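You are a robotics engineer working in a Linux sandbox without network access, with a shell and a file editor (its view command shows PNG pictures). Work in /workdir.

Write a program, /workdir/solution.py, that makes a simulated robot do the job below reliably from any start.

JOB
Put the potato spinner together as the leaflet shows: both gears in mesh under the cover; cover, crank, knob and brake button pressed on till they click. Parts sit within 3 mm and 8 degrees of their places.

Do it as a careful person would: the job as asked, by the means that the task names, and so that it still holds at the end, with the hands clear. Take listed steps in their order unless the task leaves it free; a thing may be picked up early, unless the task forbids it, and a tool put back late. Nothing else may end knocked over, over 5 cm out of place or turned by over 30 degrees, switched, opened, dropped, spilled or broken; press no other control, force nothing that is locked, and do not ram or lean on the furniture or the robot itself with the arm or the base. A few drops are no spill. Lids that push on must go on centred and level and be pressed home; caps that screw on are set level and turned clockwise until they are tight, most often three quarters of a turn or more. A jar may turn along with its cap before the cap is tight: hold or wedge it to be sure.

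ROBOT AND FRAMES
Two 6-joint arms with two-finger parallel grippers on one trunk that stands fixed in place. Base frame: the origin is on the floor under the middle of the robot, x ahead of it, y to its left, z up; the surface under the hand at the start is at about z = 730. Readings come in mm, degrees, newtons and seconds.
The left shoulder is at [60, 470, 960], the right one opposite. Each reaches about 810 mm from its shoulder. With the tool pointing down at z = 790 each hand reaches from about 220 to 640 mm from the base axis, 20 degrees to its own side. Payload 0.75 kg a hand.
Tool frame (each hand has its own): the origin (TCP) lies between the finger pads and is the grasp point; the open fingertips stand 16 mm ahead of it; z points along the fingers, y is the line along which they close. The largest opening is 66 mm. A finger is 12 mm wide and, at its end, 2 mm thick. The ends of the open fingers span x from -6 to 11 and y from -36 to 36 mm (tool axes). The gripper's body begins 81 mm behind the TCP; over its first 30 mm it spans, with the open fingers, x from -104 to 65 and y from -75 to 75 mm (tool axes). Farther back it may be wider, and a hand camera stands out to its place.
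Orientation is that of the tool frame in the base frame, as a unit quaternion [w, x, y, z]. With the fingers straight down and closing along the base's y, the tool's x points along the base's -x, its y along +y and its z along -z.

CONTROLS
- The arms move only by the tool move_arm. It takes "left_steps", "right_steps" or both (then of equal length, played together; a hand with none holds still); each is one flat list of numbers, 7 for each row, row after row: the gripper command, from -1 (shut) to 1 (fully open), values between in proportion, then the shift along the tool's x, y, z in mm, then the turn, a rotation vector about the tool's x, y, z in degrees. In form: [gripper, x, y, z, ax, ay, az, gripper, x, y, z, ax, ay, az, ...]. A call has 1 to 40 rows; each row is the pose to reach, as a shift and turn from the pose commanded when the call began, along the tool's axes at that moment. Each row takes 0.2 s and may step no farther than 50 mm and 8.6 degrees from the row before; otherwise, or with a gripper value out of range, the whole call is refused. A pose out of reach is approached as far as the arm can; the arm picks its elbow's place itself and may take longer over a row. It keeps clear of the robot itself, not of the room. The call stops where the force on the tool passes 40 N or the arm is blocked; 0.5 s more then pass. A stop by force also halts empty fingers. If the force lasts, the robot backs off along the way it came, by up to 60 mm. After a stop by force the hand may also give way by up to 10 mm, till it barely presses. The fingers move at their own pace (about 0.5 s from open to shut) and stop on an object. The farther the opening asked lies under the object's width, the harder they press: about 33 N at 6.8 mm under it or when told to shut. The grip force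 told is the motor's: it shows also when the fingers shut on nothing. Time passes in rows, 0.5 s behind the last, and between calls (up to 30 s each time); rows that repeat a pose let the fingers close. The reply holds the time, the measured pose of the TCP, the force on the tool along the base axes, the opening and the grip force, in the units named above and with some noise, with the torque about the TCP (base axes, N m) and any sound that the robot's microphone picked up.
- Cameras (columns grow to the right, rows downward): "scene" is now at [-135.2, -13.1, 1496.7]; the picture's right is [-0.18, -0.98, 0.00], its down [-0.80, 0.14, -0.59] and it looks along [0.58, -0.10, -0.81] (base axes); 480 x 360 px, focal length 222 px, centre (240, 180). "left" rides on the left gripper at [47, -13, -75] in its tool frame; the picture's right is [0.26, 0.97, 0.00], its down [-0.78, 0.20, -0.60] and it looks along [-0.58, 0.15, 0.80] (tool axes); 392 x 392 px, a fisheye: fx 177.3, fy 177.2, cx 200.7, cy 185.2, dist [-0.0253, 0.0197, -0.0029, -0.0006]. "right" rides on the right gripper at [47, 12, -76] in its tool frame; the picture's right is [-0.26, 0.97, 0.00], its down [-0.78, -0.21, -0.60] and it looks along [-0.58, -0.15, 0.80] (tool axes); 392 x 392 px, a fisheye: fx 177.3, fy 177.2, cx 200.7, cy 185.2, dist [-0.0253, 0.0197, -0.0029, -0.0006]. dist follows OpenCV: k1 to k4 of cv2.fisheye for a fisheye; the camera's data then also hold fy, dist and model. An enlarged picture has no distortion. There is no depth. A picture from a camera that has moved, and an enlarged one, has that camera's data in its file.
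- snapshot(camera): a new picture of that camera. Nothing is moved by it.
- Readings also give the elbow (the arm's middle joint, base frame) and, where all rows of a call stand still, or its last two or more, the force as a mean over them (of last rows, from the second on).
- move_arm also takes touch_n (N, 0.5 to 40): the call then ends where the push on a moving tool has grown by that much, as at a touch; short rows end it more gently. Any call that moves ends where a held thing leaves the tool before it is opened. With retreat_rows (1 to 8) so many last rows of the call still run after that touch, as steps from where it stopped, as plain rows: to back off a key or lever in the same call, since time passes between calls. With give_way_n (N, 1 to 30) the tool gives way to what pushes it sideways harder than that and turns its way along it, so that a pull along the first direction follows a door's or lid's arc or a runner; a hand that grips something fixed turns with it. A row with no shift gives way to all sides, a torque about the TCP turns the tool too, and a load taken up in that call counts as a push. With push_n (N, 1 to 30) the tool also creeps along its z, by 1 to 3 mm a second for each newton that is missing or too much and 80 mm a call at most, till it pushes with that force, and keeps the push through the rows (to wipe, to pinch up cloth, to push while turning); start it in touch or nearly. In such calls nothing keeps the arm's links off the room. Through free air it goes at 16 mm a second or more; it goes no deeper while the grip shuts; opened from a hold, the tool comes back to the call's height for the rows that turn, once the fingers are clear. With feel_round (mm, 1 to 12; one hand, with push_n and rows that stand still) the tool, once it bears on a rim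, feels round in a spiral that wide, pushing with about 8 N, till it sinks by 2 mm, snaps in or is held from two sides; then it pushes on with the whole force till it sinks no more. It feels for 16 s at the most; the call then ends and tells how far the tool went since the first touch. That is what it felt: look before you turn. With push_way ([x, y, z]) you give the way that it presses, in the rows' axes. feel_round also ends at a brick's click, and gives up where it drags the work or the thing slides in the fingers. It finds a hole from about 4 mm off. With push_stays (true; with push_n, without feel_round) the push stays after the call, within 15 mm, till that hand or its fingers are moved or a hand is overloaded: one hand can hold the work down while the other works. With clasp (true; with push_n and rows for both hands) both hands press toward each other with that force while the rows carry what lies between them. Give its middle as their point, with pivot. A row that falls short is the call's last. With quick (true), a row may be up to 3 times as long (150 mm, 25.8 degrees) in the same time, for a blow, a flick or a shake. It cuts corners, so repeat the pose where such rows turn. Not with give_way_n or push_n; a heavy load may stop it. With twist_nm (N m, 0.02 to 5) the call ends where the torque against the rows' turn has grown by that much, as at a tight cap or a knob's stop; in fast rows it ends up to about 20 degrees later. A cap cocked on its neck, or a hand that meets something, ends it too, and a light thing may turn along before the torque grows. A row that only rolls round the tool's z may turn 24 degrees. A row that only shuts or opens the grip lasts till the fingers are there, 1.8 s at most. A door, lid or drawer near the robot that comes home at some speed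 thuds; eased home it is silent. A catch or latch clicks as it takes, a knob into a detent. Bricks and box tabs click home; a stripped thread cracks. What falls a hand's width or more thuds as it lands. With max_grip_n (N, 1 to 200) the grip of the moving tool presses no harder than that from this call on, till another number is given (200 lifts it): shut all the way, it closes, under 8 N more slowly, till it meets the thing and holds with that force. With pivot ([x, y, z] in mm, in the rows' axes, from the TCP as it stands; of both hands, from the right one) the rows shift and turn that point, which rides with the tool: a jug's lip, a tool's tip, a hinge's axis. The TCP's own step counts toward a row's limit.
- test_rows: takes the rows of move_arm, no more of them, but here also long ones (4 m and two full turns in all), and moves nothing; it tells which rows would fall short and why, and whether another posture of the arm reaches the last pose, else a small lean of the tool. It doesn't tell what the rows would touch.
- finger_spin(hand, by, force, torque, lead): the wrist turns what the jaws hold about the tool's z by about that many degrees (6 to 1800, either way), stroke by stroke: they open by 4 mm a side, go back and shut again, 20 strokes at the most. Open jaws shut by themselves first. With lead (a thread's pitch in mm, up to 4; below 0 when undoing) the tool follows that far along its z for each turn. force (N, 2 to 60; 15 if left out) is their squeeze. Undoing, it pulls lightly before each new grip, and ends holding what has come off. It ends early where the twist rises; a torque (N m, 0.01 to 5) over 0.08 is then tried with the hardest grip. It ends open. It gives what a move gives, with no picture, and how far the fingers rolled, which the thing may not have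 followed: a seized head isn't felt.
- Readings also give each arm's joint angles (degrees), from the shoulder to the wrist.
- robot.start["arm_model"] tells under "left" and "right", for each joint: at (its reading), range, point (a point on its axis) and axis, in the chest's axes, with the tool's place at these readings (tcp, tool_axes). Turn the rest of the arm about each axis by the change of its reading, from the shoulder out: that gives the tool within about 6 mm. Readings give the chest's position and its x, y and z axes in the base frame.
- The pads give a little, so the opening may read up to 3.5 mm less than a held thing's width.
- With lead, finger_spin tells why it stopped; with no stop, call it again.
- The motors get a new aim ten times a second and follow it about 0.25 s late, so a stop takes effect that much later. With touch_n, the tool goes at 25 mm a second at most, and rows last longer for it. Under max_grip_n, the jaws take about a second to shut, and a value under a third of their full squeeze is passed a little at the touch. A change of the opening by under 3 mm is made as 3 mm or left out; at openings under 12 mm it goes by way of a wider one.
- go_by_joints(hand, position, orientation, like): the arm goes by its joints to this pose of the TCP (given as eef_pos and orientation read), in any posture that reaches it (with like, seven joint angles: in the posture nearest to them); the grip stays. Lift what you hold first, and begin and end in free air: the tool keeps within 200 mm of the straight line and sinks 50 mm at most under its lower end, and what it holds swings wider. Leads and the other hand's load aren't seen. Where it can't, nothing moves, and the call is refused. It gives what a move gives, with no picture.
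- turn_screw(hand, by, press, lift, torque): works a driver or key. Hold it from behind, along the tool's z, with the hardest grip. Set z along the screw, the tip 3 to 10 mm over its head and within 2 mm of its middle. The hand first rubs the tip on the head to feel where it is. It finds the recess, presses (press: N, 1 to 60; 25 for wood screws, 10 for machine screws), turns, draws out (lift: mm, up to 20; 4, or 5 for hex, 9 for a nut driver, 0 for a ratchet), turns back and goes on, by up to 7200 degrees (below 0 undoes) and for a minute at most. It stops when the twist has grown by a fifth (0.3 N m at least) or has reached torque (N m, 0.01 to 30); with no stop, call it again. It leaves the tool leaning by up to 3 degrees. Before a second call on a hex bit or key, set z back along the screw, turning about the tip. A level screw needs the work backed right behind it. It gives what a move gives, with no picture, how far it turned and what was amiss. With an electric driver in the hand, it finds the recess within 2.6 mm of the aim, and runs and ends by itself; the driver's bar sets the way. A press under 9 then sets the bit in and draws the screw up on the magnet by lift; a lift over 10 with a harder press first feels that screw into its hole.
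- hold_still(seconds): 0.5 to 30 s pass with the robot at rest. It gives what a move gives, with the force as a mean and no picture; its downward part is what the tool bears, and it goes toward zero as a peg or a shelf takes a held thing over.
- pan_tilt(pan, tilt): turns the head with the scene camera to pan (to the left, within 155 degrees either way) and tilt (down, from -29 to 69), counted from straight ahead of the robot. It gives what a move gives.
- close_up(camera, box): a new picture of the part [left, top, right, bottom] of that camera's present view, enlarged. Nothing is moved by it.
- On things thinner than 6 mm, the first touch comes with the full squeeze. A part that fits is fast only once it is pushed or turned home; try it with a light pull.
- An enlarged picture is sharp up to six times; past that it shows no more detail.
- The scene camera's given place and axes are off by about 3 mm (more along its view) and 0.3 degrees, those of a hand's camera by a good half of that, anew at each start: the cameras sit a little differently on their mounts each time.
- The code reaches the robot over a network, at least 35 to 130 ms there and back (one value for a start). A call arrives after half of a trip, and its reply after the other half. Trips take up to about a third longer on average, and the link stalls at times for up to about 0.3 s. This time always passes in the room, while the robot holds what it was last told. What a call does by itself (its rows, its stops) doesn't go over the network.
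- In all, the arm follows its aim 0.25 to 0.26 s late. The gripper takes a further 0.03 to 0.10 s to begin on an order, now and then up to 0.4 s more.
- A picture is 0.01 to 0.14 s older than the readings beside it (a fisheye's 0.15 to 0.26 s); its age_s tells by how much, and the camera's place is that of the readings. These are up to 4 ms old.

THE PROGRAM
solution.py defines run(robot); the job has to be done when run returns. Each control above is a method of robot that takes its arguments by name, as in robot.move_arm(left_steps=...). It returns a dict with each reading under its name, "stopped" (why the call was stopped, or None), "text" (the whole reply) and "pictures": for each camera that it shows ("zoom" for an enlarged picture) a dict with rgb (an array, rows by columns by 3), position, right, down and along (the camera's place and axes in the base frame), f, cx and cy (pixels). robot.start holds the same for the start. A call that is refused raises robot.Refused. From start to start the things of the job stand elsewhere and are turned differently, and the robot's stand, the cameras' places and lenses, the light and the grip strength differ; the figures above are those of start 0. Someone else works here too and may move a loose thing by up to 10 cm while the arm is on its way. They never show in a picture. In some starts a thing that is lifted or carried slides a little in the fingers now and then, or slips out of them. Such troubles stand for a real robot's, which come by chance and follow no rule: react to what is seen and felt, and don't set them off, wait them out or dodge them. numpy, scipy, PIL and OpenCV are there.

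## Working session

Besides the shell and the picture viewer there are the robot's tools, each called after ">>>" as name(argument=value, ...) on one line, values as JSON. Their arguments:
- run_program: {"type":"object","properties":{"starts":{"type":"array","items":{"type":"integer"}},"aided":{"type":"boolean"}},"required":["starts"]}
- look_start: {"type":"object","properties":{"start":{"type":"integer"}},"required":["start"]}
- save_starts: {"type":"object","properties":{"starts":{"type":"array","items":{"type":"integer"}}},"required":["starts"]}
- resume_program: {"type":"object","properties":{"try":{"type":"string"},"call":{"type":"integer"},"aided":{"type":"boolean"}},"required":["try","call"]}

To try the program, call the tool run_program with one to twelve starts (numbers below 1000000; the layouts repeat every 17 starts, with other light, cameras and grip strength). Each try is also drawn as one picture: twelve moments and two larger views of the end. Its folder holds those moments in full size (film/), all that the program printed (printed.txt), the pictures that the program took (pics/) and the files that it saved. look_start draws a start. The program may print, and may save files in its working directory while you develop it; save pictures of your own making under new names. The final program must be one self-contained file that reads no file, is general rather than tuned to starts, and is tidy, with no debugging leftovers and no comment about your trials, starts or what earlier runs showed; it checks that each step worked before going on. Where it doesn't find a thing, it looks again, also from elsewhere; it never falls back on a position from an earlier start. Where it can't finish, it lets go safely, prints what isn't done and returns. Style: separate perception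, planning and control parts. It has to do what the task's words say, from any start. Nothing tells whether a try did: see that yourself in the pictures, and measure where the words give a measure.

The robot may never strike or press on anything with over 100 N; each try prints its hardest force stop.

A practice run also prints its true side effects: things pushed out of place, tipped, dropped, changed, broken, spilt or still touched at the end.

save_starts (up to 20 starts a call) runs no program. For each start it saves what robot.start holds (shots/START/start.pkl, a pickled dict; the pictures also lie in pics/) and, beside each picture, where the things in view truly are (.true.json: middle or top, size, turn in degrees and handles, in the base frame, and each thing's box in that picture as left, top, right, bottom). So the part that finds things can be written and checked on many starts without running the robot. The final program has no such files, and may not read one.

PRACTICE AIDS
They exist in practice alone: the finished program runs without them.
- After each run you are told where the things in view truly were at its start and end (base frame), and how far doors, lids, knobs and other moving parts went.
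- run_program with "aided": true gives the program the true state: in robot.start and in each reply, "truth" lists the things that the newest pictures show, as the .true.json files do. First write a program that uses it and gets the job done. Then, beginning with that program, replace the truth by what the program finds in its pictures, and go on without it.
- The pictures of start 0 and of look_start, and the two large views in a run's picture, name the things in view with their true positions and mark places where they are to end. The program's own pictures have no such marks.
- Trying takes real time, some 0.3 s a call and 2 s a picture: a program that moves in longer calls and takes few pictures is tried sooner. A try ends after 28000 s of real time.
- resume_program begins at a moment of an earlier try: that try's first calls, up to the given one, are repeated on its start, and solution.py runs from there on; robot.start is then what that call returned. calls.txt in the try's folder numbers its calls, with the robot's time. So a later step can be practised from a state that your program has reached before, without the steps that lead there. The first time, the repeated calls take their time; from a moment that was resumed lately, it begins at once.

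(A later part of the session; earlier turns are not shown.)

```bash
cd /workdir; cat src/g_survey.py src/e_linkage.py src/f_space.py src/i_plan.py
```

```text
from g_sight import *
# ============================================================================
# Perception: finding parts whose places are not known
# ============================================================================

CELL = 3.0
GROUND = np.dstack(np.mgrid[195:740:CELL, -540:540:CELL])
SEARCH_ORDER = [LID, BASKET, BOWL, COVER, LARGE_GEAR, SMALL_GEAR, KNOB, BUTTON, CRANK]
HUES = {"red": (0, 12, 0.25), "orange": (25, 11, 0.5), "yellow": (52, 18, 0.18), "teal": (170, 16, 0.38)}


def colour_masks(view, colour):
    """Which pixels have a part's colour, and which ones show bare table: it is light, and never warm in colour."""
    rgb = cv2.GaussianBlur(view.rgb, (0, 0), 0.7)
    hue, saturation, value = np.moveaxis(cv2.cvtColor(rgb.astype(np.float32) / 255, cv2.COLOR_RGB2HSV), -1, 0)
    span = 2 * int(0.05 * view.focal[0]) + 1
    light = cv2.GaussianBlur(cv2.morphologyEx(value, cv2.MORPH_CLOSE, np.ones((span, span))), (0, 0), 2)
    marked = dark = value < 0.75 * light
    if colour != "black":
        centre, spread, least = HUES[colour]
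        marked = (np.abs(wrap(hue - centre)) < spread) & (saturation > least) & (value > 0.08)
    bare = (rgb[..., 1:].mean(axis=2) >= rgb[..., 0]) & (value > 0.5 * np.median(light)) & ~dark & ~marked
    return np.dstack([marked, bare]).astype(np.float32)


def disc_sum(image, radius):
    size = 2 * int(round(radius / CELL)) + 1
    return cv2.filter2D(image, -1, cv2.getStructuringElement(cv2.MORPH_ELLIPSE, (size, size)).astype(np.float32))


def colour_merits(view, part, others, level):
    """For each cell of the ground, how much of the part's colour it has in it, less the clutter round it."""
    points = np.dstack([GROUND, np.full(GROUND.shape[:2], level + 12)])
    pixels = view.project(points)
    seen = view.shows(pixels) & ~view.hidden(points.reshape(-1, 3), others).reshape(GROUND.shape[:2])
    marked, bare = np.moveaxis(view.sample(colour_masks(view, part.colour), pixels), -1, 0)
    layers = np.dstack([marked * seen, (1 - bare) * seen, np.ones_like(marked)])
    inner = disc_sum(layers, 0.55 * part.radius)
    ring = disc_sum(layers, part.radius + 22) - disc_sum(layers, part.radius + 10)
    return inner[..., 0] / inner[..., 2] * (1 - 2 * ring[..., 1] / ring[..., 2])


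def bare_table(view, kit):
    """The points of the ground that have the colour of the table among the points of the kit."""
    points = np.dstack([GROUND, np.full(GROUND.shape[:2], TABLE)])
    pixels = view.project(points)
    rgb = view.sample(cv2.GaussianBlur(view.rgb, (0, 0), 0.8), pixels).astype(float) + 1
    tint, light = (rgb[..., 2] - rgb[..., 0]) / (rgb[..., 2] + rgb[..., 0]), rgb.mean(axis=2)
    among = np.all((GROUND > kit[:, :2].min(axis=0)) & (GROUND < kit[:, :2].max(axis=0)), axis=2)
    like = (np.abs(tint - np.median(tint[among])) < 0.045) & (light > 0.65 * np.median(light[among]))
    return GROUND[like & view.shows(pixels) & (GROUND[..., 0] < kit[:, 0].max())]


def outline_merits(view, part, level):
    """For each cell of the ground, how well the part's contour would lie on edges if it stood there."""
    merits = np.zeros(GROUND.shape[:2])
    for strip in np.array_split(np.arange(GROUND.shape[1]), 6):
        guesses = np.tile(shift(z=level) @ part.rests[0], (len(GROUND), len(strip), 1, 1))
        guesses[..., :2, 3] += GROUND[:, strip]
        typical = guesses[len(GROUND) // 2, len(strip) // 2]
        merits[:, strip] = 2 * rate(view, part.shape, typical, guesses.reshape(-1, 4, 4)).reshape(len(GROUND), -1)
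    return merits


def prospects(view, part, others, level=TABLE):
    """The few points on a level at which the view is most likely to show the part."""
    merits = colour_merits(view, part, others, level) if part.colour else outline_merits(view, part, level)
    for shape, frame in others:
        merits[np.linalg.norm(GROUND - apply(frame, shape.middle)[:2], axis=2) < shape.radius * (part.colour is None)] = 0
    points = []
    while len(points) < 4 and merits.max() > 0.15:
        point = GROUND[np.unravel_index(merits.argmax(), merits.shape)]
        merits[np.linalg.norm(GROUND - point, axis=2) < part.radius + 10] = 0
        points.append(np.r_[point, level])
    return points


def colour_share(fit, part, points, others, layer=0):
    """The share of the visible ones of these points that have the part's colour, or else that of bare table (`layer` 1)."""
    pixels = fit.view.project(points[~fit.view.hidden(points, others)])
    return fit.view.sample(colour_masks(fit.view, part.colour), pixels[None])[0, :, layer].mean() if len(pixels) else 0.0


def recognise(view, part, rest, point, others, doubt):
    """The best fit of the part when it rests like this near a point; it scores less where it is hidden or of the wrong colour.
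    Off the table, the part may be perched on something and lean."""
    perched = point[2] > TABLE
    guesses = [shift(*point) @ turn(z=angle) @ stand for stand in part.stands(rest) for angle in (0, 7.5)]
    if perched:
        leans = [np.r_[0, 0, height, lean, 0] for height in (2, 16) for lean in (np.zeros(2), *circle(14, 5))]
        guesses = [nudged(guess, lean) for guess in guesses[::1 if part.pitch else 2] for lean in leans]
        doubt += 6
    prior = leeway(8, 2 + doubt, doubt, 0.1 if part.looks_round(rest) else 8)
    fit = search(view, part.shape, guesses, 12 + part.radius / 4, prior, others, tries=12 if perched else 6)
    fit.frame = keyed(view, part, fit.frame, others)
    fit.score *= min(1.0, 0.4 + 0.75 * fit.share)
    if part.colour:
        fit.score *= min(1.0, 0.4 + colour_share(fit, part, apply(fit.frame, part.skin), others))
    if part.colour and not perched:
        ring = apply(fit.frame, part.shape.middle) + np.c_[circle(part.radius + 12), np.zeros(32)]
        fit.score *= min(1.0, 0.4 + colour_share(fit, part, ring, others, layer=1))
    return fit


def find(camera, part, points, others):
    """The pose of the part if close-ups show it at one of these points, or None.
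    The clear bowl has fainter edges than the rest, and a part that seems to have toppled needs better proof."""
    frame, score = None, 0.5 if part.name == BOWL.name else 0.63
    for point in points:
        view = camera.close_up(apply(shift(*point) @ part.stands(part.rests[0])[0], part.shape.points), 35)
        for index, rest in enumerate(part.rests):
            fit = recognise(view, part, rest, point, others, camera.doubt)
            dev.recognised(camera, part, view, fit, others)  # dev
            if fit.score - 0.03 * bool(index) > score:
                frame, score = fit.frame, fit.score - 0.03 * bool(index)
        if score > 0.72:
            break
    return frame
from a_geometry import *
# ============================================================================
# Planning: the arms' kinematics
# ============================================================================


def spun(axis, angles):
    """Rotation matrices about the x, y or z axis (0, 1, 2) for an array of angles."""
    angles = np.radians(angles)
    first, second = (axis + 1) % 3, (axis + 2) % 3
    matrices = np.zeros(np.shape(angles) + (3, 3))
    matrices[..., axis, axis] = 1
    matrices[..., first, first] = matrices[..., second, second] = np.cos(angles)
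    matrices[..., second, first], matrices[..., first, second] = np.sin(angles), -np.sin(angles)
    return matrices


class Linkage:
    """Waist, shoulder, elbow, forearm roll, wrist pitch and tool roll. All methods take arrays of poses too."""

    def __init__(self, start, side):
        model = start["arm_model"][side]
        shoulder, elbow, wrist = np.array(model["point"])[[1, 3, 5]]
        self.shoulder = shoulder + start["chest position"]
        self.upper, self.fore, self.hand = length(elbow - shoulder), length(wrist - elbow), length(model["tcp"] - wrist)
        self.crook = model["at"][3] - angle_between(elbow - shoulder, wrist - elbow)

    def bones(self, joints):
        """The elbow, the wrist and the tool's pose."""
        waist, shoulder, elbow, forearm, pitch, roll = np.moveaxis(np.asarray(joints, float), -1, 0)
        swung = spun(2, waist)
        fore = swung @ spun(1, shoulder + elbow)
        elbow = self.shoulder + self.upper * (swung @ spun(1, shoulder + self.crook))[..., 2]
        wrist = elbow + self.fore * fore[..., 2]
        tool = np.zeros(np.shape(waist) + (4, 4))
        tool[..., :3, :3] = fore @ spun(2, forearm) @ spun(1, pitch) @ spun(2, roll)
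        tool[..., :3, 3], tool[..., 3, 3] = wrist + self.hand * tool[..., :3, 2], 1
        return elbow, wrist, tool

    def tool(self, joints):
        return self.bones(joints)[2]

    def joints(self, tool):
        """The joint angles for a pose of the tool. Where it is out of reach, the elbow comes out straight."""
        x, y, z = np.moveaxis(tool[..., :3, 3] - self.hand * tool[..., :3, 2] - self.shoulder, -1, 0)
        cosine = (x * x + y * y + z * z - self.upper ** 2 - self.fore ** 2) / (2 * self.upper * self.fore)
        bend = np.arccos(np.clip(cosine, -1, 1))
        lean = np.arctan2(np.hypot(x, y), z) - np.arctan2(self.fore * np.sin(bend), self.upper + self.fore * np.cos(bend))
        waist, lean, bend = np.degrees([np.arctan2(y, x), lean, bend])
        rest = np.swapaxes(spun(2, waist) @ spun(1, lean + bend), -1, -2) @ tool[..., :3, :3]
        wrist = np.degrees([np.arctan2(rest[..., 1, 2], rest[..., 0, 2]), np.arccos(np.clip(rest[..., 2, 2], -1, 1)),
                            np.arctan2(rest[..., 2, 1], -rest[..., 2, 0])])
        return np.stack([waist, lean - self.crook, bend + self.crook, *wrist], axis=-1)
from d_parts import *
from e_linkage import *
# ============================================================================
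# Planning: free space, postures and paths
# ============================================================================

GRIPPER = Shape(prism(oblong(32, 75), -100, -72, at=(-3, 0)), prism(oblong(14, 30), -95, -70, at=(52, 0)),
                prism(oblong(38, 28), -140, -90, at=(-72, 0)), prism(oblong(36, 40), -215, -100)).skin(15.0)
MAP_CELL, MAP_CORNER, MAP_SIZE = 2.0, np.array([0.0, -760.0]), (460, 760)
CLUTTER = 70.0


def cells_of(points):
    cells = np.round((np.asarray(points)[..., :2] - MAP_CORNER) / MAP_CELL).astype(np.int32)
    return np.clip(cells, 0, np.array(MAP_SIZE, np.int32) - 1)


def disc(radius):
    return cv2.getStructuringElement(cv2.MORPH_ELLIPSE, (2 * int(radius / MAP_CELL) + 1,) * 2)


def depths(mask):
    return cv2.distanceTransform(np.uint8(mask), cv2.DIST_L2, 3) * MAP_CELL


class Table:
    """The area that is known to be table with nothing on it but the kit, and how high the unknown may stand round it.
    What hides the table from the `eye` may hang nearer to it. `snags` are poses in which the tool has met something."""

    def __init__(self, kit, bare, eye):
        hull = np.zeros(MAP_SIZE, np.uint8)
        cv2.fillConvexPoly(hull, cv2.convexHull(cells_of(kit))[:, 0, ::-1], 1)
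        self.area, self.snags = hull.copy(), []
        self.area[tuple(cells_of(bare).T)] = 1
        self.area = cv2.morphologyEx(cv2.morphologyEx(self.area, cv2.MORPH_CLOSE, np.ones((3, 3))), cv2.MORPH_OPEN, disc(36)) | hull
        nearer = 0.75 * CLUTTER / (eye[2] - TABLE)
        drawn_in = np.c_[(1 - nearer) * np.eye(2), nearer * (eye[:2] - MAP_CORNER)[::-1] / MAP_CELL]
        free = self.area & cv2.warpAffine(self.area, drawn_in, MAP_SIZE[::-1], flags=cv2.INTER_NEAREST) | hull
        behind = np.cumsum(hull, axis=0) >= np.maximum(hull.sum(axis=0), 1)
        self.unknown = TABLE + np.clip(depths(1 - free) * np.where(behind, 3, 2), 0, np.where(behind, 280, CLUTTER))


class Relief:
    """A map of how high some things, pairs of a part and its pose, stand on the table."""

    def __init__(self, things, table):
        heights = np.full(MAP_SIZE, TABLE, np.float32)
        triangles = np.concatenate([np.zeros((0, 3, 3)), *(apply(frame, part.hull.triangles) for part, frame in things)])
        tops, corners = triangles[:, :, 2].max(axis=1), np.ascontiguousarray(cells_of(triangles)[..., ::-1])
        for index in np.argsort(tops):
            cv2.fillConvexPoly(heights, corners[index], float(tops[index]))
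        heights[:int(PLATFORM_EDGE / MAP_CELL)] = PLATFORM_TOP
        self.table, self.bare, self.near, self.wide = table, heights, cv2.dilate(heights, disc(5)), cv2.dilate(heights, disc(14))
        self.doubtful = np.maximum(cv2.dilate(self.wide, disc(12)), table.unknown)

    def room(self, points):
        """How far points are from the nearest thing."""
        return depths(self.bare <= TABLE)[tuple(cells_of(points).T)]

    def inset(self, points):
        """How far points are inside the area that is known to be table."""
        return depths(self.table.area)[tuple(cells_of(points).T)]

    def clearance(self, heights, tools, points):
        """For each pose of the tool, how far the lowest of the points that ride with it is above a map."""
        lowest = []
        for some in np.array_split(tools, 1 + len(tools) // 100):
            moved = points @ np.swapaxes(some[:, :3, :3], 1, 2) + some[:, None, :3, 3]
            cells = cells_of(moved)
            lowest.append((moved[..., 2] - heights[cells[..., 0], cells[..., 1]]).min(axis=1))
        return np.concatenate(lowest)


def strain(linkage, tools):
    """How awkward poses are for an arm; infinite where it cannot take them."""
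    waist, shoulder, elbow, forearm, pitch, roll = np.moveaxis(linkage.joints(tools), -1, 0)
    cost = 0.0
    for angle, least, easy, high, most in ((shoulder, -70, -40, 55, 66), (elbow, 36, 60, 150, 170), (pitch, 20, 40, 105, 120),
                                           (forearm, -150, -80, 80, 150), (roll, -166, -140, 140, 166), (waist, -120, -100, 100, 120)):
        excess = np.maximum(0, np.maximum((easy - angle) / (easy - least), (angle - high) / (most - high)))
        cost = cost + np.where(excess > 1, np.inf, 2 * excess ** 2)
    return cost


def raised(tools, height):
    return shift(z=height) @ tools


def trouble(linkage, relief, tools, opening, lift):
    """How hard it is to come down by `lift` to each of these poses with the fingers so far open."""
    cost = np.maximum(strain(linkage, tools), strain(linkage, raised(tools, lift)))
    cost += (np.degrees(np.arccos(np.clip(-tools[..., 2, 2], -1, 1))) / 28) ** 2
    cost[np.abs(tools[..., 2, 1]) > 0.15] = np.inf
    open_to = cost < 12
    cost[~open_to] = np.inf
    if relief is None or not open_to.any():
        return cost
    tools, fingers = tools[open_to], finger_shape(opening).skin(7.0)
    upper = np.r_[GRIPPER, fingers[fingers[:, 2] < -25]]
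    blocked = relief.clearance(relief.near, tools, np.r_[GRIPPER, fingers]) < -2
    tight = np.clip(8 - relief.clearance(relief.wide, tools, GRIPPER), 0, 12) / 3
    doubt = np.clip(15 - relief.clearance(relief.doubtful, tools, upper), 0, 45) / 15
    doubt += np.clip(-relief.clearance(relief.table.unknown, tools, GRIPPER), 0, 30) / 8
    for snag in relief.table.snags:
        near = np.linalg.norm(tools[:, :3, 3] - snag[:3, 3], axis=1) < 35
        doubt += near * 4 * np.exp(16 * (tools[:, :3, 2] @ snag[:3, 2] - 1))
    cost[open_to] += np.where(blocked, np.inf, tight + doubt)
    return cost


def within_reach(linkage, tool):
    """The pose, drawn in toward the shoulder as far as is needed to keep the elbow bent."""
    x, y, z = tool[:3, 3] - linkage.hand * tool[:3, 2] - linkage.shoulder
    share = min(1.0, np.sqrt(max(0.0, (0.97 * (linkage.upper + linkage.fore)) ** 2 - z * z)) / np.hypot(x, y))
    return shift(x * (share - 1), y * (share - 1)) @ tool


def route(linkage, relief, start, goal, riders):
    """Joint angles that lead from one pose up, over the things and down to another."""
    def climb(tool, height):
        steps = np.linspace(0, max(0.0, height - tool[2, 3]), 5)[1:]
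        return [linkage.joints(tool)] + [linkage.joints(within_reach(linkage, raised(tool, step))) for step in steps if step > 0]

    for height in min(start[2, 3], goal[2, 3]) + np.arange(0, 330, 20):
        up, down = climb(start, height), climb(goal, height)[::-1]
        tools = linkage.tool(np.linspace(up[-1], down[0], 24))
        if relief.clearance(relief.doubtful, tools, riders).min() > 22 or height > 1030:
            break
    return up[1:] + down
from f_space import *
# ============================================================================
# Planning: which hand takes which part, how, and where it goes
# ============================================================================

HOVER = 60.0
REGRIP = 2.5


class Move:
    """An arm takes a part at `source` by `hold` and sets it down at `goal`, which is a stop on the way unless `final`."""

    def __init__(self, side, source, grip, hold, goal, final, cost):
        self.side, self.source, self.grip, self.hold, self.goal, self.final, self.cost = side, source, grip, hold, goal, final, cost


def hold_costs(linkages, relief, part, frames):
    """For each pose of the part, arm and way to hold it: the least trouble, and the twin pose that has it."""
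    twins = np.asarray(frames)[:, None, None] @ part.twins[:, None]
    costs = np.stack([np.concatenate([trouble(linkage, relief, twins @ grip.holds, grip.opening, HOVER) + grip.cost
                                      for grip in part.grips], axis=-1) for linkage in linkages.values()], axis=1)
    return costs.min(axis=2), costs.argmin(axis=2)


def next_move(linkages, part, frame, goal, relief, whim=0.0, later=None):
    """The first move on the easiest way to a goal, with up to two regrips. `whim` adds chance to the choice.
    With `later`, the relief that is to come, the part is only set aside for now, where it will be easy to take."""
    taking, twins = hold_costs(linkages, relief, part, [frame])
    taking += whim * np.random.default_rng().random(taking.shape)
    ending, end_twins = hold_costs(linkages, later or relief, part, [goal])
    ending[..., [grip.makeshift for grip, _ in part.ways]] = np.inf
    ahead = np.minimum(ending[0], 30) if later else ending[0]
    if later:
        ending[:] = np.inf
    stops = free_stops(linkages, later or relief, part, frame) if np.min(taking + ending) > REGRIP + whim else []
    if stops:
        stopping, stop_twins = hold_costs(linkages, later or relief, part, stops)
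        for _ in range(2):
            by_stop = stopping + REGRIP + np.min(stopping + ahead, axis=(1, 2), keepdims=True)
            ahead = np.minimum(ahead, by_stop.min(axis=0))
        ending, end_twins = np.r_[ending, by_stop], np.r_[end_twins, stop_twins]
    total = taking + ending
    end, arm, way = np.unravel_index(total.argmin(), total.shape)
    if np.isinf(total.min()):
        return None
    return Move(list(linkages)[arm], frame @ part.twins[twins[0, arm, way]], *part.ways[way],
                [goal, *stops][end] @ part.twins[end_twins[end, arm, way]], bool(later) or end == 0, total.min())


def poke(linkage, relief, point):
    """The easiest pose in which the shut fingers press on a point, the corner that touches it, and the trouble."""
    turns = [(azimuth, tilt) for azimuth in range(0, 360, 15) for tilt in TILTS]
    corners = [shift(*FINGERTIP) @ shift(5 * np.sign(tilt)) for _, tilt in turns]
    tools = np.array([shift(*point) @ turn(z=azimuth) @ turn(y=-tilt) @ DOWN @ inverse(corner)
                      for (azimuth, tilt), corner in zip(turns, corners)])
    cost = trouble(linkage, relief, raised(tools, 2), 0, HOVER) + (linkage.joints(tools)[:, 5] / 120) ** 2
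    return tools[cost.argmin()], corners[cost.argmin()], cost.min()


def free_stops(linkages, relief, part, frame, count=9):
    """Poses, no less upright than `frame`, in which the part can be set down on free table, spread over the arms' reach."""
    points = np.mgrid[250:640:15, -450:450:15].reshape(2, -1).T.astype(float)
    room, inset = relief.room(points), relief.inset(points)
    reach = np.array([np.linalg.norm(points - linkage.shoulder[:2], axis=1) for linkage in linkages.values()])
    merit = np.minimum(np.minimum(room, inset - 15) - part.radius, 50) - np.maximum(reach.max(axis=0) - 600, 0) / 8
    merit[(room < part.radius + 12) | (inset < min(part.radius + 25, 80))] = -np.inf
    stops = []
    while count and np.isfinite(merit.max()):
        point, count = points[merit.argmax()], count - 1
        merit[np.linalg.norm(points - point, axis=1) < 70] = -np.inf
        stops += [shift(*point, TABLE) @ stand for rest in part.rests if rest[2, 2] > frame[2, 2] - 0.5 for stand in part.stands(rest)]
    return stops


def vantage(linkage, relief, point, distance, roll=0.0, tilt=0.0):
    """A pose from which the hand's camera sees a point, as near to that roll and tilt as is easy."""
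    turns = [(azimuth, lean) for azimuth in range(0, 360, 15) for lean in range(0, 51, 10)]
    tools = np.array([shift(*point) @ turn(z=azimuth) @ turn(y=-lean) @ DOWN @ shift(-10, 0, -distance) for azimuth, lean in turns])
    cost = trouble(linkage, relief, tools, WIDEST, 0)
    cost += ((linkage.joints(tools)[:, 5] - roll) / 30) ** 2 + ((np.array(turns)[:, 1] - tilt) / 15) ** 2
    cost[relief.clearance(relief.doubtful, tools, FINGERTIP[None]) < 15] = np.inf
    return tools[cost.argmin()] if np.isfinite(cost.min()) else None


def seats(bowl):
    """Where every part belongs when the bowl is at this pose."""
    frames = {BOWL: bowl}
    for step in LEAFLET:
        frames[step.part] = frames[step.base] @ step.seat
    return frames


def easiest_heading(linkages, places, site):
    """The direction in which the finished spinner should point, for all steps to be easy."""
    headings = np.arange(0, 360, 10.0)
    layouts = [seats(shift(*site) @ turn(z=angle)) for angle in headings]
    total = np.zeros(len(headings))
    for part in PARTS[1:]:
        if part in places:
            taking = hold_costs(linkages, None, part, [places[part]])[0]
            ending = hold_costs(linkages, None, part, [layout[part] for layout in layouts])[0]
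            regrip = taking.min() + REGRIP * (5 if part is LID else 1.4)
            total += np.minimum(np.min(np.minimum(taking, regrip) + ending, axis=(1, 2)), 50)
    return headings[np.argmin(total + 0.5 * (np.roll(total, 1) + np.roll(total, -1)))]


def gap_to(part, frame, points):
    """The free width between a part and a spinner that stands at these points."""
    skin = apply(frame, part.skin[::3])[:, :2]
    return np.linalg.norm(np.asarray(points)[..., None, :2] - skin, axis=-1).min(axis=-1) - LID.radius


def best_site(linkages, relief, places, fixed):
    """Where to build: within easy reach of both arms, and with few parts to be moved and none of the fixed ones."""
    points = np.r_[places[BOWL][None, :2, 3], np.mgrid[320:600:10, -160:160:10].reshape(2, -1).T]
    inset = relief.inset(points)
    cost = np.where(inset > 75, 1 + np.maximum(110 - inset, 0) / 15, np.inf)
    cost[0] = 0
    for linkage in linkages.values():
        cost += (np.maximum(np.linalg.norm(points - linkage.shoulder[:2], axis=1) - 575, 0) / 42) ** 2
    for part in PARTS[1:]:
        if part in places:
            gap = gap_to(part, places[part], points)
            if part in fixed:
                cost[1:] += np.where(gap[1:] < 18, np.inf, np.clip((35 - gap[1:]) / 20, 0, 1))
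            else:
                cost += 1.8 * np.clip((55 - gap) / 30, 0, 1)
    return np.r_[points[cost.argmin()], TABLE]


def in_the_way(linkages, table, part, frame, spinner):
    """Whether a part must go before the spinner, a list of parts with their poses, is built."""
    gap = gap_to(part, frame, spinner[0][1][:3, 3])
    if not 22 < gap < 110:
        return gap <= 22
    free, beside = (hold_costs(linkages, Relief(things, table), part, [frame])[0].min() for things in ([], spinner))
    return beside > free + (0.9 if part in (CRANK, KNOB) else REGRIP)
```

```bash
cd /workdir; cat src/h_arm.py src/j_hand.py
```

```text
import re
from e_linkage import *
from f_space import *
import hooks as dev  # dev
# ============================================================================
# Control: one arm
# ============================================================================

WAIST_PLAY = 0.2
GAIN, BAND = 0.5, 0.5
FRICTION = 2200.0
SEATED = 6.0
STIFFNESS = np.array([0.75, 3.5, 3.5, 0.18, 0.65, 0.18])


class Setback(Exception):
    """A step did not work out, and has to be begun again."""


class Arm:
    """Moves one arm. Its joints read a little off (`offsets`) and stick, so that they trail their aim (`lag`)."""

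    def __init__(self, robot, side, sounds):
        self.robot, self.side, self.sounds = robot, side, sounds
        self.linkage = Linkage(robot.start, side)
        self.offsets, self.lag, self.opening = np.zeros(6), np.zeros(6), WIDEST
        self.tip = shift(*FINGERTIP)
        self.read(robot.start)

    def read(self, reply):
        w, x, y, z = reply[self.side + "_orientation"]
        self.reading = pose(reply[self.side + "_eef_pos"], Rotation.from_quat([x, y, z, w]).as_matrix())
        self.joints = self.linkage.joints(self.reading)
        self.force = np.array(reply.get(self.side + "_mean force", reply[self.side + "_contact_force"]))
        self.gap = reply[self.side + "_finger_gap"]
        self.sounds += re.findall("snap|pop", str(reply.get("heard")))
        self.reply = reply  # dev

    @property
    def tool(self):
        return self.linkage.tool(self.joints + self.offsets)

    @property
    def bearing(self):
        """The upward force on the tool, beyond what the joints' friction can feign."""
        return self.force[2] - FRICTION / length((self.reading[:3, 3] - self.linkage.shoulder)[:2])

    def send(self, changes, rests=1):
        """One call, whose rows change the joints' aim by so much. Tells whether it ran to its end."""
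        before, aim = self.joints, self.joints + self.lag
        steps = inverse(self.linkage.tool(aim)) @ self.linkage.tool(aim + np.array([*changes, *[changes[-1]] * rests]))
        rows = [[2 * self.opening / WIDEST - 1, *step[:3, 3], *rotation_vector(step)] for step in steps]
        try:
            reply = self.robot.move_arm(**{self.side + "_steps": [float(value) for value in np.ravel(rows)]})
        except self.robot.Refused as refusal:
            raise Setback("a move was refused: %s" % refusal)
        self.read(reply)
        self.lag = np.zeros(6) if reply["stopped"] else self.lag + changes[-1] + before - self.joints
        dev.moved(self)  # dev
        return not reply["stopped"]

    def grip(self, opening):
        self.opening = float(np.clip(opening, 0, WIDEST))
        self.send([np.zeros(6)], rests=3)

    def follow(self, path):
        """Moves smoothly through a list of true joint angles."""
        path = np.array([self.joints, *(np.array(path) - self.offsets)])
        dense = np.concatenate([np.linspace(a, b, 12, endpoint=False) for a, b in zip(path, path[1:])] + [path[-1:]])
        tools = self.linkage.tool(dense)
        steps = np.array([difference(b, a) for a, b in zip(tools, tools[1:])])
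        effort = np.max([np.linalg.norm(steps[:, :3], axis=1) / 28, np.linalg.norm(steps[:, 3:], axis=1) / 5,
                         np.abs(np.diff(dense, axis=0)).max(axis=1) / 7], axis=0)
        spent = np.r_[0, np.cumsum(effort + 1e-9)]
        count = int(np.ceil(spent[-1])) + 1
        share = np.linspace(0, 1, count + 1)[1:]
        share -= 0.5 * np.sin(2 * np.pi * share) / (2 * np.pi)
        rows = np.column_stack([np.interp(share * spent[-1], spent, column) for column in dense.T])
        origin = path[0]
        for first in range(0, count, 20):
            chunk = rows[first:first + 20]
            if not self.send(chunk - origin, rests=int(first + 20 >= count)):
                return False
            origin = chunk[-1]
        self.lag = np.clip(self.lag, -2.5, 2.5)
        return True

    def miss(self, tool):
        """How far the working point is from where it would be with the tool at a pose, and the turn that is left."""
        return difference(tool @ self.tip, self.tool @ self.tip)

    def correct(self, tool, drop=0.0):
        """One small step: part of the way to the vertical line through a pose, and `drop` mm down."""
        miss, aim = self.miss(tool), self.joints + self.lag
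        aside = miss[:2] * (GAIN if length(miss[:2]) < 2 else 0.8)
        turned = miss[3:] * np.clip(1 - BAND / (length(miss[3:]) + 1e-9), 0, 0.8)
        moved = nudged(self.linkage.tool(aim) @ self.tip, np.r_[aside, -drop, turned]) @ inverse(self.tip)
        change = self.linkage.joints(moved) - aim
        self.lag[0] = np.clip(self.lag[0], -WAIST_PLAY, WAIST_PLAY)
        if abs(change[0]) > 0.02:
            change[0] += np.sign(change[0]) * WAIST_PLAY - self.lag[0]
        count = int(np.ceil(max(np.abs(change).max() / 2, abs(drop) / 8, 1)))
        return self.send([change * (row + 1) / count for row in range(count)])

    def lower(self, tool, tolerance=0.8):
        """Comes down the vertical line to a pose. Tells whether it got there without meeting anything."""
        for attempt in range(40):
            miss = self.miss(tool)
            height = -miss[2]
            aside = length(miss[:2]) + max(0.0, length(miss[3:]) - 0.8) - attempt / 30 + min(height, 0) / 2
            if height < 0.8 and aside < tolerance:
                break
            drop = min(height, max(2.5, height / 2.5)) if aside < tolerance + height / 5 else 0.0
            if not self.correct(tool, max(drop, 0)) or self.bearing > 7:
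                return False
        return True

    def touch_down(self, tool, force, gate=np.inf, steer=True):
        """Comes down toward a pose in small steps, till something bears the tool with this force or it is well past.
        It slows down `gate` mm above the pose as long as it is not well aimed, and gives way to what guides it."""
        for attempt in range(60):
            miss = self.miss(tool)
            dev.descending(self, miss)  # dev
            if miss[2] > 9 or attempt and self.bearing > force:
                break
            guided = not steer or attempt and self.bearing > 0.5
            if guided:
                tool = shift(*-miss[:2]) @ tool
            waiting = not guided and 0 < -miss[2] - gate < 4.5 and length(miss[:2]) > 0.7 + attempt / 40
            if not self.correct(tool, 0.7 if waiting else 2.5):
                break

    def stir(self, radius, angle):
        """Takes the working point round and back, and rocks it about the vertical, with the push that it has."""
        aim, rows = self.joints + self.lag, []
        for share in np.linspace(0, np.pi, 17)[1:]:
            aside = radius * min(1.0, 2.5 * np.sin(share)) * np.array([np.cos(3 * share), np.sin(3 * share)])
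            step = np.r_[aside, 0, 0, 0, angle * np.sin(2 * share)]
            rows.append(self.linkage.joints(nudged(self.linkage.tool(aim) @ self.tip, step) @ inverse(self.tip)) - aim)
        self.send(rows)

    def work_in(self, tool, entry, angle):
        """Lowers the load to a pose, with which it engages `entry` mm above. Where it catches, it is stirred till it sinks."""
        self.touch_down(tool, 4.0, gate=entry)
        for radius in (2.0, 3.0, 4.0):
            height = -self.miss(tool)[2]
            if height < SEATED:
                break
            self.stir(radius, angle * radius)
            miss = self.miss(tool)
            dev.note('   stirred', miss.round(1), self.force.round(0))  # dev
            if -miss[2] < height - 1.5:
                tool = nudged(tool @ self.tip, -miss * [1, 1, 0, 0, 0, 1]) @ inverse(self.tip)
            if self.bearing < 4:
                self.touch_down(tool, 4.0)

    def rise(self, height):
        """Goes straight up. The shoulder sticks the longest, so its aim leads until it gives."""
        start, joints = self.tool, self.joints
        for lead in (0.9, 0.4, 0.4, 0.4, 0.4, 0.4, 0.4, 0.4):
            if self.joints[1] < joints[1] - 0.1:
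                break
            self.send([np.array([0, -lead, 0, 0, 0, 0])], rests=0)
        done = 0.0
        while done < height:
            step = min(5 + done, height - done)
            self.correct(within_reach(self.linkage, raised(start, done)), -step)
            done += step

    def ease(self):
        """Takes the push off what the tool touches, by aiming at where it is."""
        self.send([-self.lag])

    def lean(self, force):
        """Changes the aim so that the working point presses with this much more force, a vector in N."""
        points = (self.linkage.tool(self.joints + np.r_[np.zeros((1, 6)), np.eye(6) / 100]) @ self.tip)[:, :3, 3]
        change = np.degrees(points[1:] - points[0]) / 10 @ force / STIFFNESS
        count = int(np.ceil(np.abs(change).max() / 1.5))
        return self.send([change * (row + 1) / count for row in range(count)], rests=2)
from g_survey import *
from h_arm import *
from i_plan import *
# ============================================================================
# Perception: what is known of the things on the table
# ============================================================================


def settled(frame, like):
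    """The pose at the height and tilt of another one."""
    return pose([*frame[:2, 3], like[2, 3]], rotation(twist(like, frame) * UP) @ like[:3, :3])


class Bench:
    """`places` are as they were last seen. `anchors` are where things rest on the level, for the cameras to learn from."""

    def __init__(self):
        self.places, self.anchors, self.built, self.table = {}, {}, [BOWL], None

    @property
    def top(self):
        """The part by which the spinner, as far as it is built, is best seen."""
        return self.built[:3][-1]

    def note(self, part, frame, spread=40.0):
        """The part has come to rest at a new place, which is known within `spread` mm."""
        self.refine(part, frame)
        self.anchors[part] = frame, spread

    def refine(self, part, frame):
        if part in self.built and part in self.places:
            change = frame @ inverse(self.places[part])
            self.places.update({other: change @ self.places[other] for other in self.built})
        self.places[part] = frame

    def forget(self, part):
        self.anchors.pop(part, None)
        return self.places.pop(part, None)

    def things(self, *without):
        return [(part, frame) for part, frame in self.places.items() if part not in without]

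    def relief(self, *without):
        return Relief(self.things(*without), self.table)

    def others(self, *without):
        return [(part.shape, frame) for part, frame in self.things(*without) if part is not BOWL]

    def group(self, part):
        return self.built if part in self.built else [part]

    def whole(self, part):
        """The part with what shows of all that is built together with it, as one thing."""
        if part not in self.built[1:]:
            return part
        lofts = {other: other.shape.lofts for other in self.built}
        if LID in lofts:
            lofts.update({BOWL: (), BASKET: SPINDLE.lofts})
        if COVER in lofts:
            lofts.update({BASKET: (), SMALL_GEAR: (), LARGE_GEAR: GEAR_POST})
        return self.joined(part, lofts)

    def joined(self, part, lofts):
        """One thing, with the frame of a part, from the lofts of several."""
        into = inverse(self.places[part])
        shape = Shape(*[apply(into @ self.places[other], rings) for other in lofts for rings in lofts[other]])
        return Part(part.name, shape, part.period, [], rests=[seats(np.eye(4))[part]])

    def seat(self, step, like=None):
        """Where a part belongs now; of its twin poses, the one most like another."""
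        seat = levelled(self.places[step.base] @ step.seat)
        if step.part is LARGE_GEAR:
            seat = seat @ turn(z=-wrap(twist(seat, self.places[SMALL_GEAR]), SMALL_GEAR.pitch) / 2)
        return seat if like is None else step.part.twin(seat, like)


# ============================================================================
# Control: a hand, which is an arm with its camera and what it holds
# ============================================================================

LOCKED = 0.45


class Hand:
    def __init__(self, robot, side, bench, sounds):
        self.arm, self.bench = Arm(robot, side, sounds), bench
        self.camera = HandCamera(robot, self.arm)
        self.load, self.grasp, self.source = None, None, None

    @property
    def carried(self):
        return self.arm.tool @ self.grasp

    def goal(self, frame, height=0.0):
        """The tool's pose that has the load so far above a pose."""
        return raised(frame, height) @ inverse(self.grasp)

    def travel(self, tool):
        riders = np.r_[GRIPPER, finger_shape(WIDEST).skin(10.0)]
        if self.load:
            riders = np.r_[riders, apply(self.grasp, self.load.skin)]
        else:
            self.arm.opening = WIDEST
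        if not self.arm.follow(route(self.arm.linkage, self.bench.relief(), self.arm.tool, tool, riders)):
            self.check_load()
            raise Setback("the arm met something on its way")
        if length(self.arm.miss(tool)[:3]) > 30:
            raise Setback("the arm fell short")

    def park(self):
        shoulder = self.arm.linkage.shoulder
        home = shift(*shoulder) @ shift(260, 20 * np.sign(shoulder[1]), 70) @ DOWN
        if length(self.arm.miss(home)[:3]) > 30:
            self.travel(home)

    def locate(self, thing, frame, others, radius, twists, lean=0.0):
        """The fit of a thing that stands within `radius` mm and `twists` degrees of a pose, and may `lean` by some degrees."""
        doubt, round_ = self.camera.doubt, thing.looks_round(frame)
        angles = [0] if round_ else sorted(np.arange(-twists, twists + 1, 6), key=abs)
        guesses = [nudged(frame, np.r_[np.zeros(5), angle]) for angle in angles]
        view = self.camera.close_up(np.concatenate([apply(guess, thing.shape.points) for guess in guesses]), radius + 3 * doubt + 2)
        others = others + ([(self.load.shape, self.carried)] if self.load else [])
        prior = leeway(radius + 2, 2 * doubt, doubt + lean, 0.1 if round_ else min(twists / 2 + 3, 10))
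        fit = polished(search(view, thing.shape, guesses, radius + 3 * doubt, prior, others), thing.shape, frame, prior, others)
        fit = Fit(view, thing.shape, keyed(view, thing, fit.frame, others) if twists else fit.frame, prior, others, reach=4)
        if thing.colour:
            fit.score *= min(1.0, 0.6 + colour_share(fit, thing, apply(fit.frame, thing.skin), others))
        dev.located(self, thing, frame, view, fit, others)  # dev
        return fit

    def sight(self, part, radius=4.0, twists=0.0):
        """Finds a part, with all that is built together with it, near its known place. Returns how far off it was."""
        bench, frame = self.bench, self.bench.places[part]
        fit = self.locate(bench.whole(part), frame, bench.others(*bench.group(part)), radius, twists)
        if fit.score < LOCKED:
            if part not in bench.built:
                bench.forget(part)
            raise Setback("the %s is not where it was" % part.name)
        found = fit.frame
        if part in bench.anchors:
            anchor, doubt = bench.anchors[part][0], self.camera.doubt
            if length((found - anchor)[:2, 3]) > 8 + 4 * doubt or abs(twist(anchor, found)) > 10 + doubt:
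                bench.anchors[part] = settled(found, anchor), 40.0
            found = self.camera.learn(fit, *bench.anchors[part]) @ found
            dev.learnt(self, found)  # dev
        bench.refine(part, found)
        return difference(found, frame)

    def sight_turn(self, part):
        """Looks at a part that turns freely on its seat for which way it points. Tells whether it was made out."""
        bench, frame = self.bench, self.bench.places[part]
        lofts = {part: {BASKET: BASKET.key.lofts, LARGE_GEAR: GEAR_POST}.get(part, part.shape.lofts)}
        if part is CRANK and KNOB in bench.built:
            lofts[KNOB] = KNOB.shape.lofts
        for twists in (12, 180) if part is CRANK else (12,) if part is COVER else (45,):
            fit = self.locate(bench.joined(part, lofts), frame, bench.others(*lofts), 3, twists, 2.5 * (KNOB in lofts))
            if fit.score > LOCKED + 0.1 and length((fit.frame - frame)[:2, 3]) < 5:
                change = frame @ turn(z=wrap(twist(frame, fit.frame), part.period)) @ inverse(frame)
                bench.places.update({each: change @ bench.places[each] for each in lofts})
                return True
        return False

    def sight_base(self, part):
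        """Finds the spinner, with all that bears on where a part belongs."""
        built = self.bench.built
        self.sight(self.bench.top, 8, 6)
        if part is SMALL_GEAR:
            self.sight_turn(BASKET)
        if part in (CRANK, KNOB, BUTTON):
            self.sight_turn(COVER)
        if part in (CRANK, KNOB) and not self.sight_turn(CRANK if CRANK in built else LARGE_GEAR):
            raise Setback("the seat of the %s cannot be made out" % part.name)

    def sight_load(self, radius=2.0):
        """Finds how the part sits in the fingers, unless they hide it. Returns how far it has slid since the last time."""
        self.check_load()
        part, frame, others = self.load, self.carried, self.bench.others()
        view = self.camera.close_up(apply(frame, part.shape.points), radius + 6)
        if view.hidden(apply(frame, part.skin)).mean() > 0.85:
            return 0.0
        prior = leeway(radius + 1, radius + 1, radius, radius + 1 if part.period else 0.2, frame[:3, 2])
        fit = max((search(view, shape, [frame], radius, prior, others, level=False) for shape in part.held), key=lambda fit: fit.score)
        if fit.score < 0.7:
            wide = search_in_grip(view, part.held[-1], self.arm.tool, frame, prior / 4, others)
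            fit = wide if wide.score > fit.score + 0.04 else fit
        dev.held(self, view, fit)  # dev
        if fit.score < LOCKED:
            raise Setback("the %s has slipped in the fingers" % part.name)
        self.grasp = self.arm.tip = inverse(self.arm.tool) @ fit.frame
        return length(apply(fit.frame @ inverse(frame), apply(self.arm.tool, FINGERTIP)) - apply(self.arm.tool, FINGERTIP))

    def check_load(self):
        if self.load and self.arm.gap < 1.2:
            name = self.load.name
            self.load, self.arm.tip = None, shift(*FINGERTIP)
            raise Setback("the %s has fallen out of the fingers" % name)

    def pick(self, part, move):
        """Takes a part. Tells whether it stood as the move expects; if not, it is left there."""
        arm, bench = self.arm, self.bench
        twin = inverse(bench.places[part]) @ move.source
        self.travel(raised(move.source @ move.hold, HOVER))
        change = self.sight(part, 12, 12)
        if length(change[:2]) > 12 or length(change[3:]) > 10:
            return False
        arm.opening = move.grip.opening
        arm.lower(raised(bench.places[part] @ twin @ move.hold, 22), tolerance=1.0)
        self.sight(part)
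        tool = bench.places[part] @ twin @ move.hold
        arm.lower(tool)
        dev.note('   down', difference(tool, arm.tool).round(1), arm.force.round(0))  # dev
        miss = arm.miss(tool)
        if max(length(miss[:2]), -miss[2]) > 4.5:
            bench.table.snags.append(tool)
            raise Setback("the fingers do not get round the %s" % part.name)
        arm.ease()
        arm.grip(0)
        dev.note('   gap', arm.gap)  # dev
        if arm.gap < 1.2 or abs(arm.gap + 1 - move.grip.width) > 4.5:
            arm.grip(move.grip.opening)
            raise Setback("the fingers have no proper hold on the %s" % part.name)
        self.load, self.source = part, bench.forget(part) @ twin
        self.grasp = inverse(arm.tool) @ self.source
        arm.rise(20)
        if self.sight_load() > 10:
            raise Setback("the %s has slid too far in the fingers" % part.name)
        return True

    def let_go(self):
        """Opens the fingers and lifts them clear. Returns where the load was left."""
        frame = self.carried
        self.arm.ease()
        self.arm.grip(self.arm.gap + 15)
        self.load, self.arm.tip = None, shift(*FINGERTIP)
        self.arm.rise(35)
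        return frame

    def set_down(self, frame, looking=True):
        """Sets the load down on the table."""
        part = self.load
        self.travel(self.goal(frame, 30))
        if looking:
            self.sight_load()
        self.arm.lower(self.goal(frame, 8), tolerance=2.0)
        self.arm.touch_down(self.goal(frame), 2.0)
        self.check_load()
        self.bench.note(part, settled(self.let_go(), frame))
```

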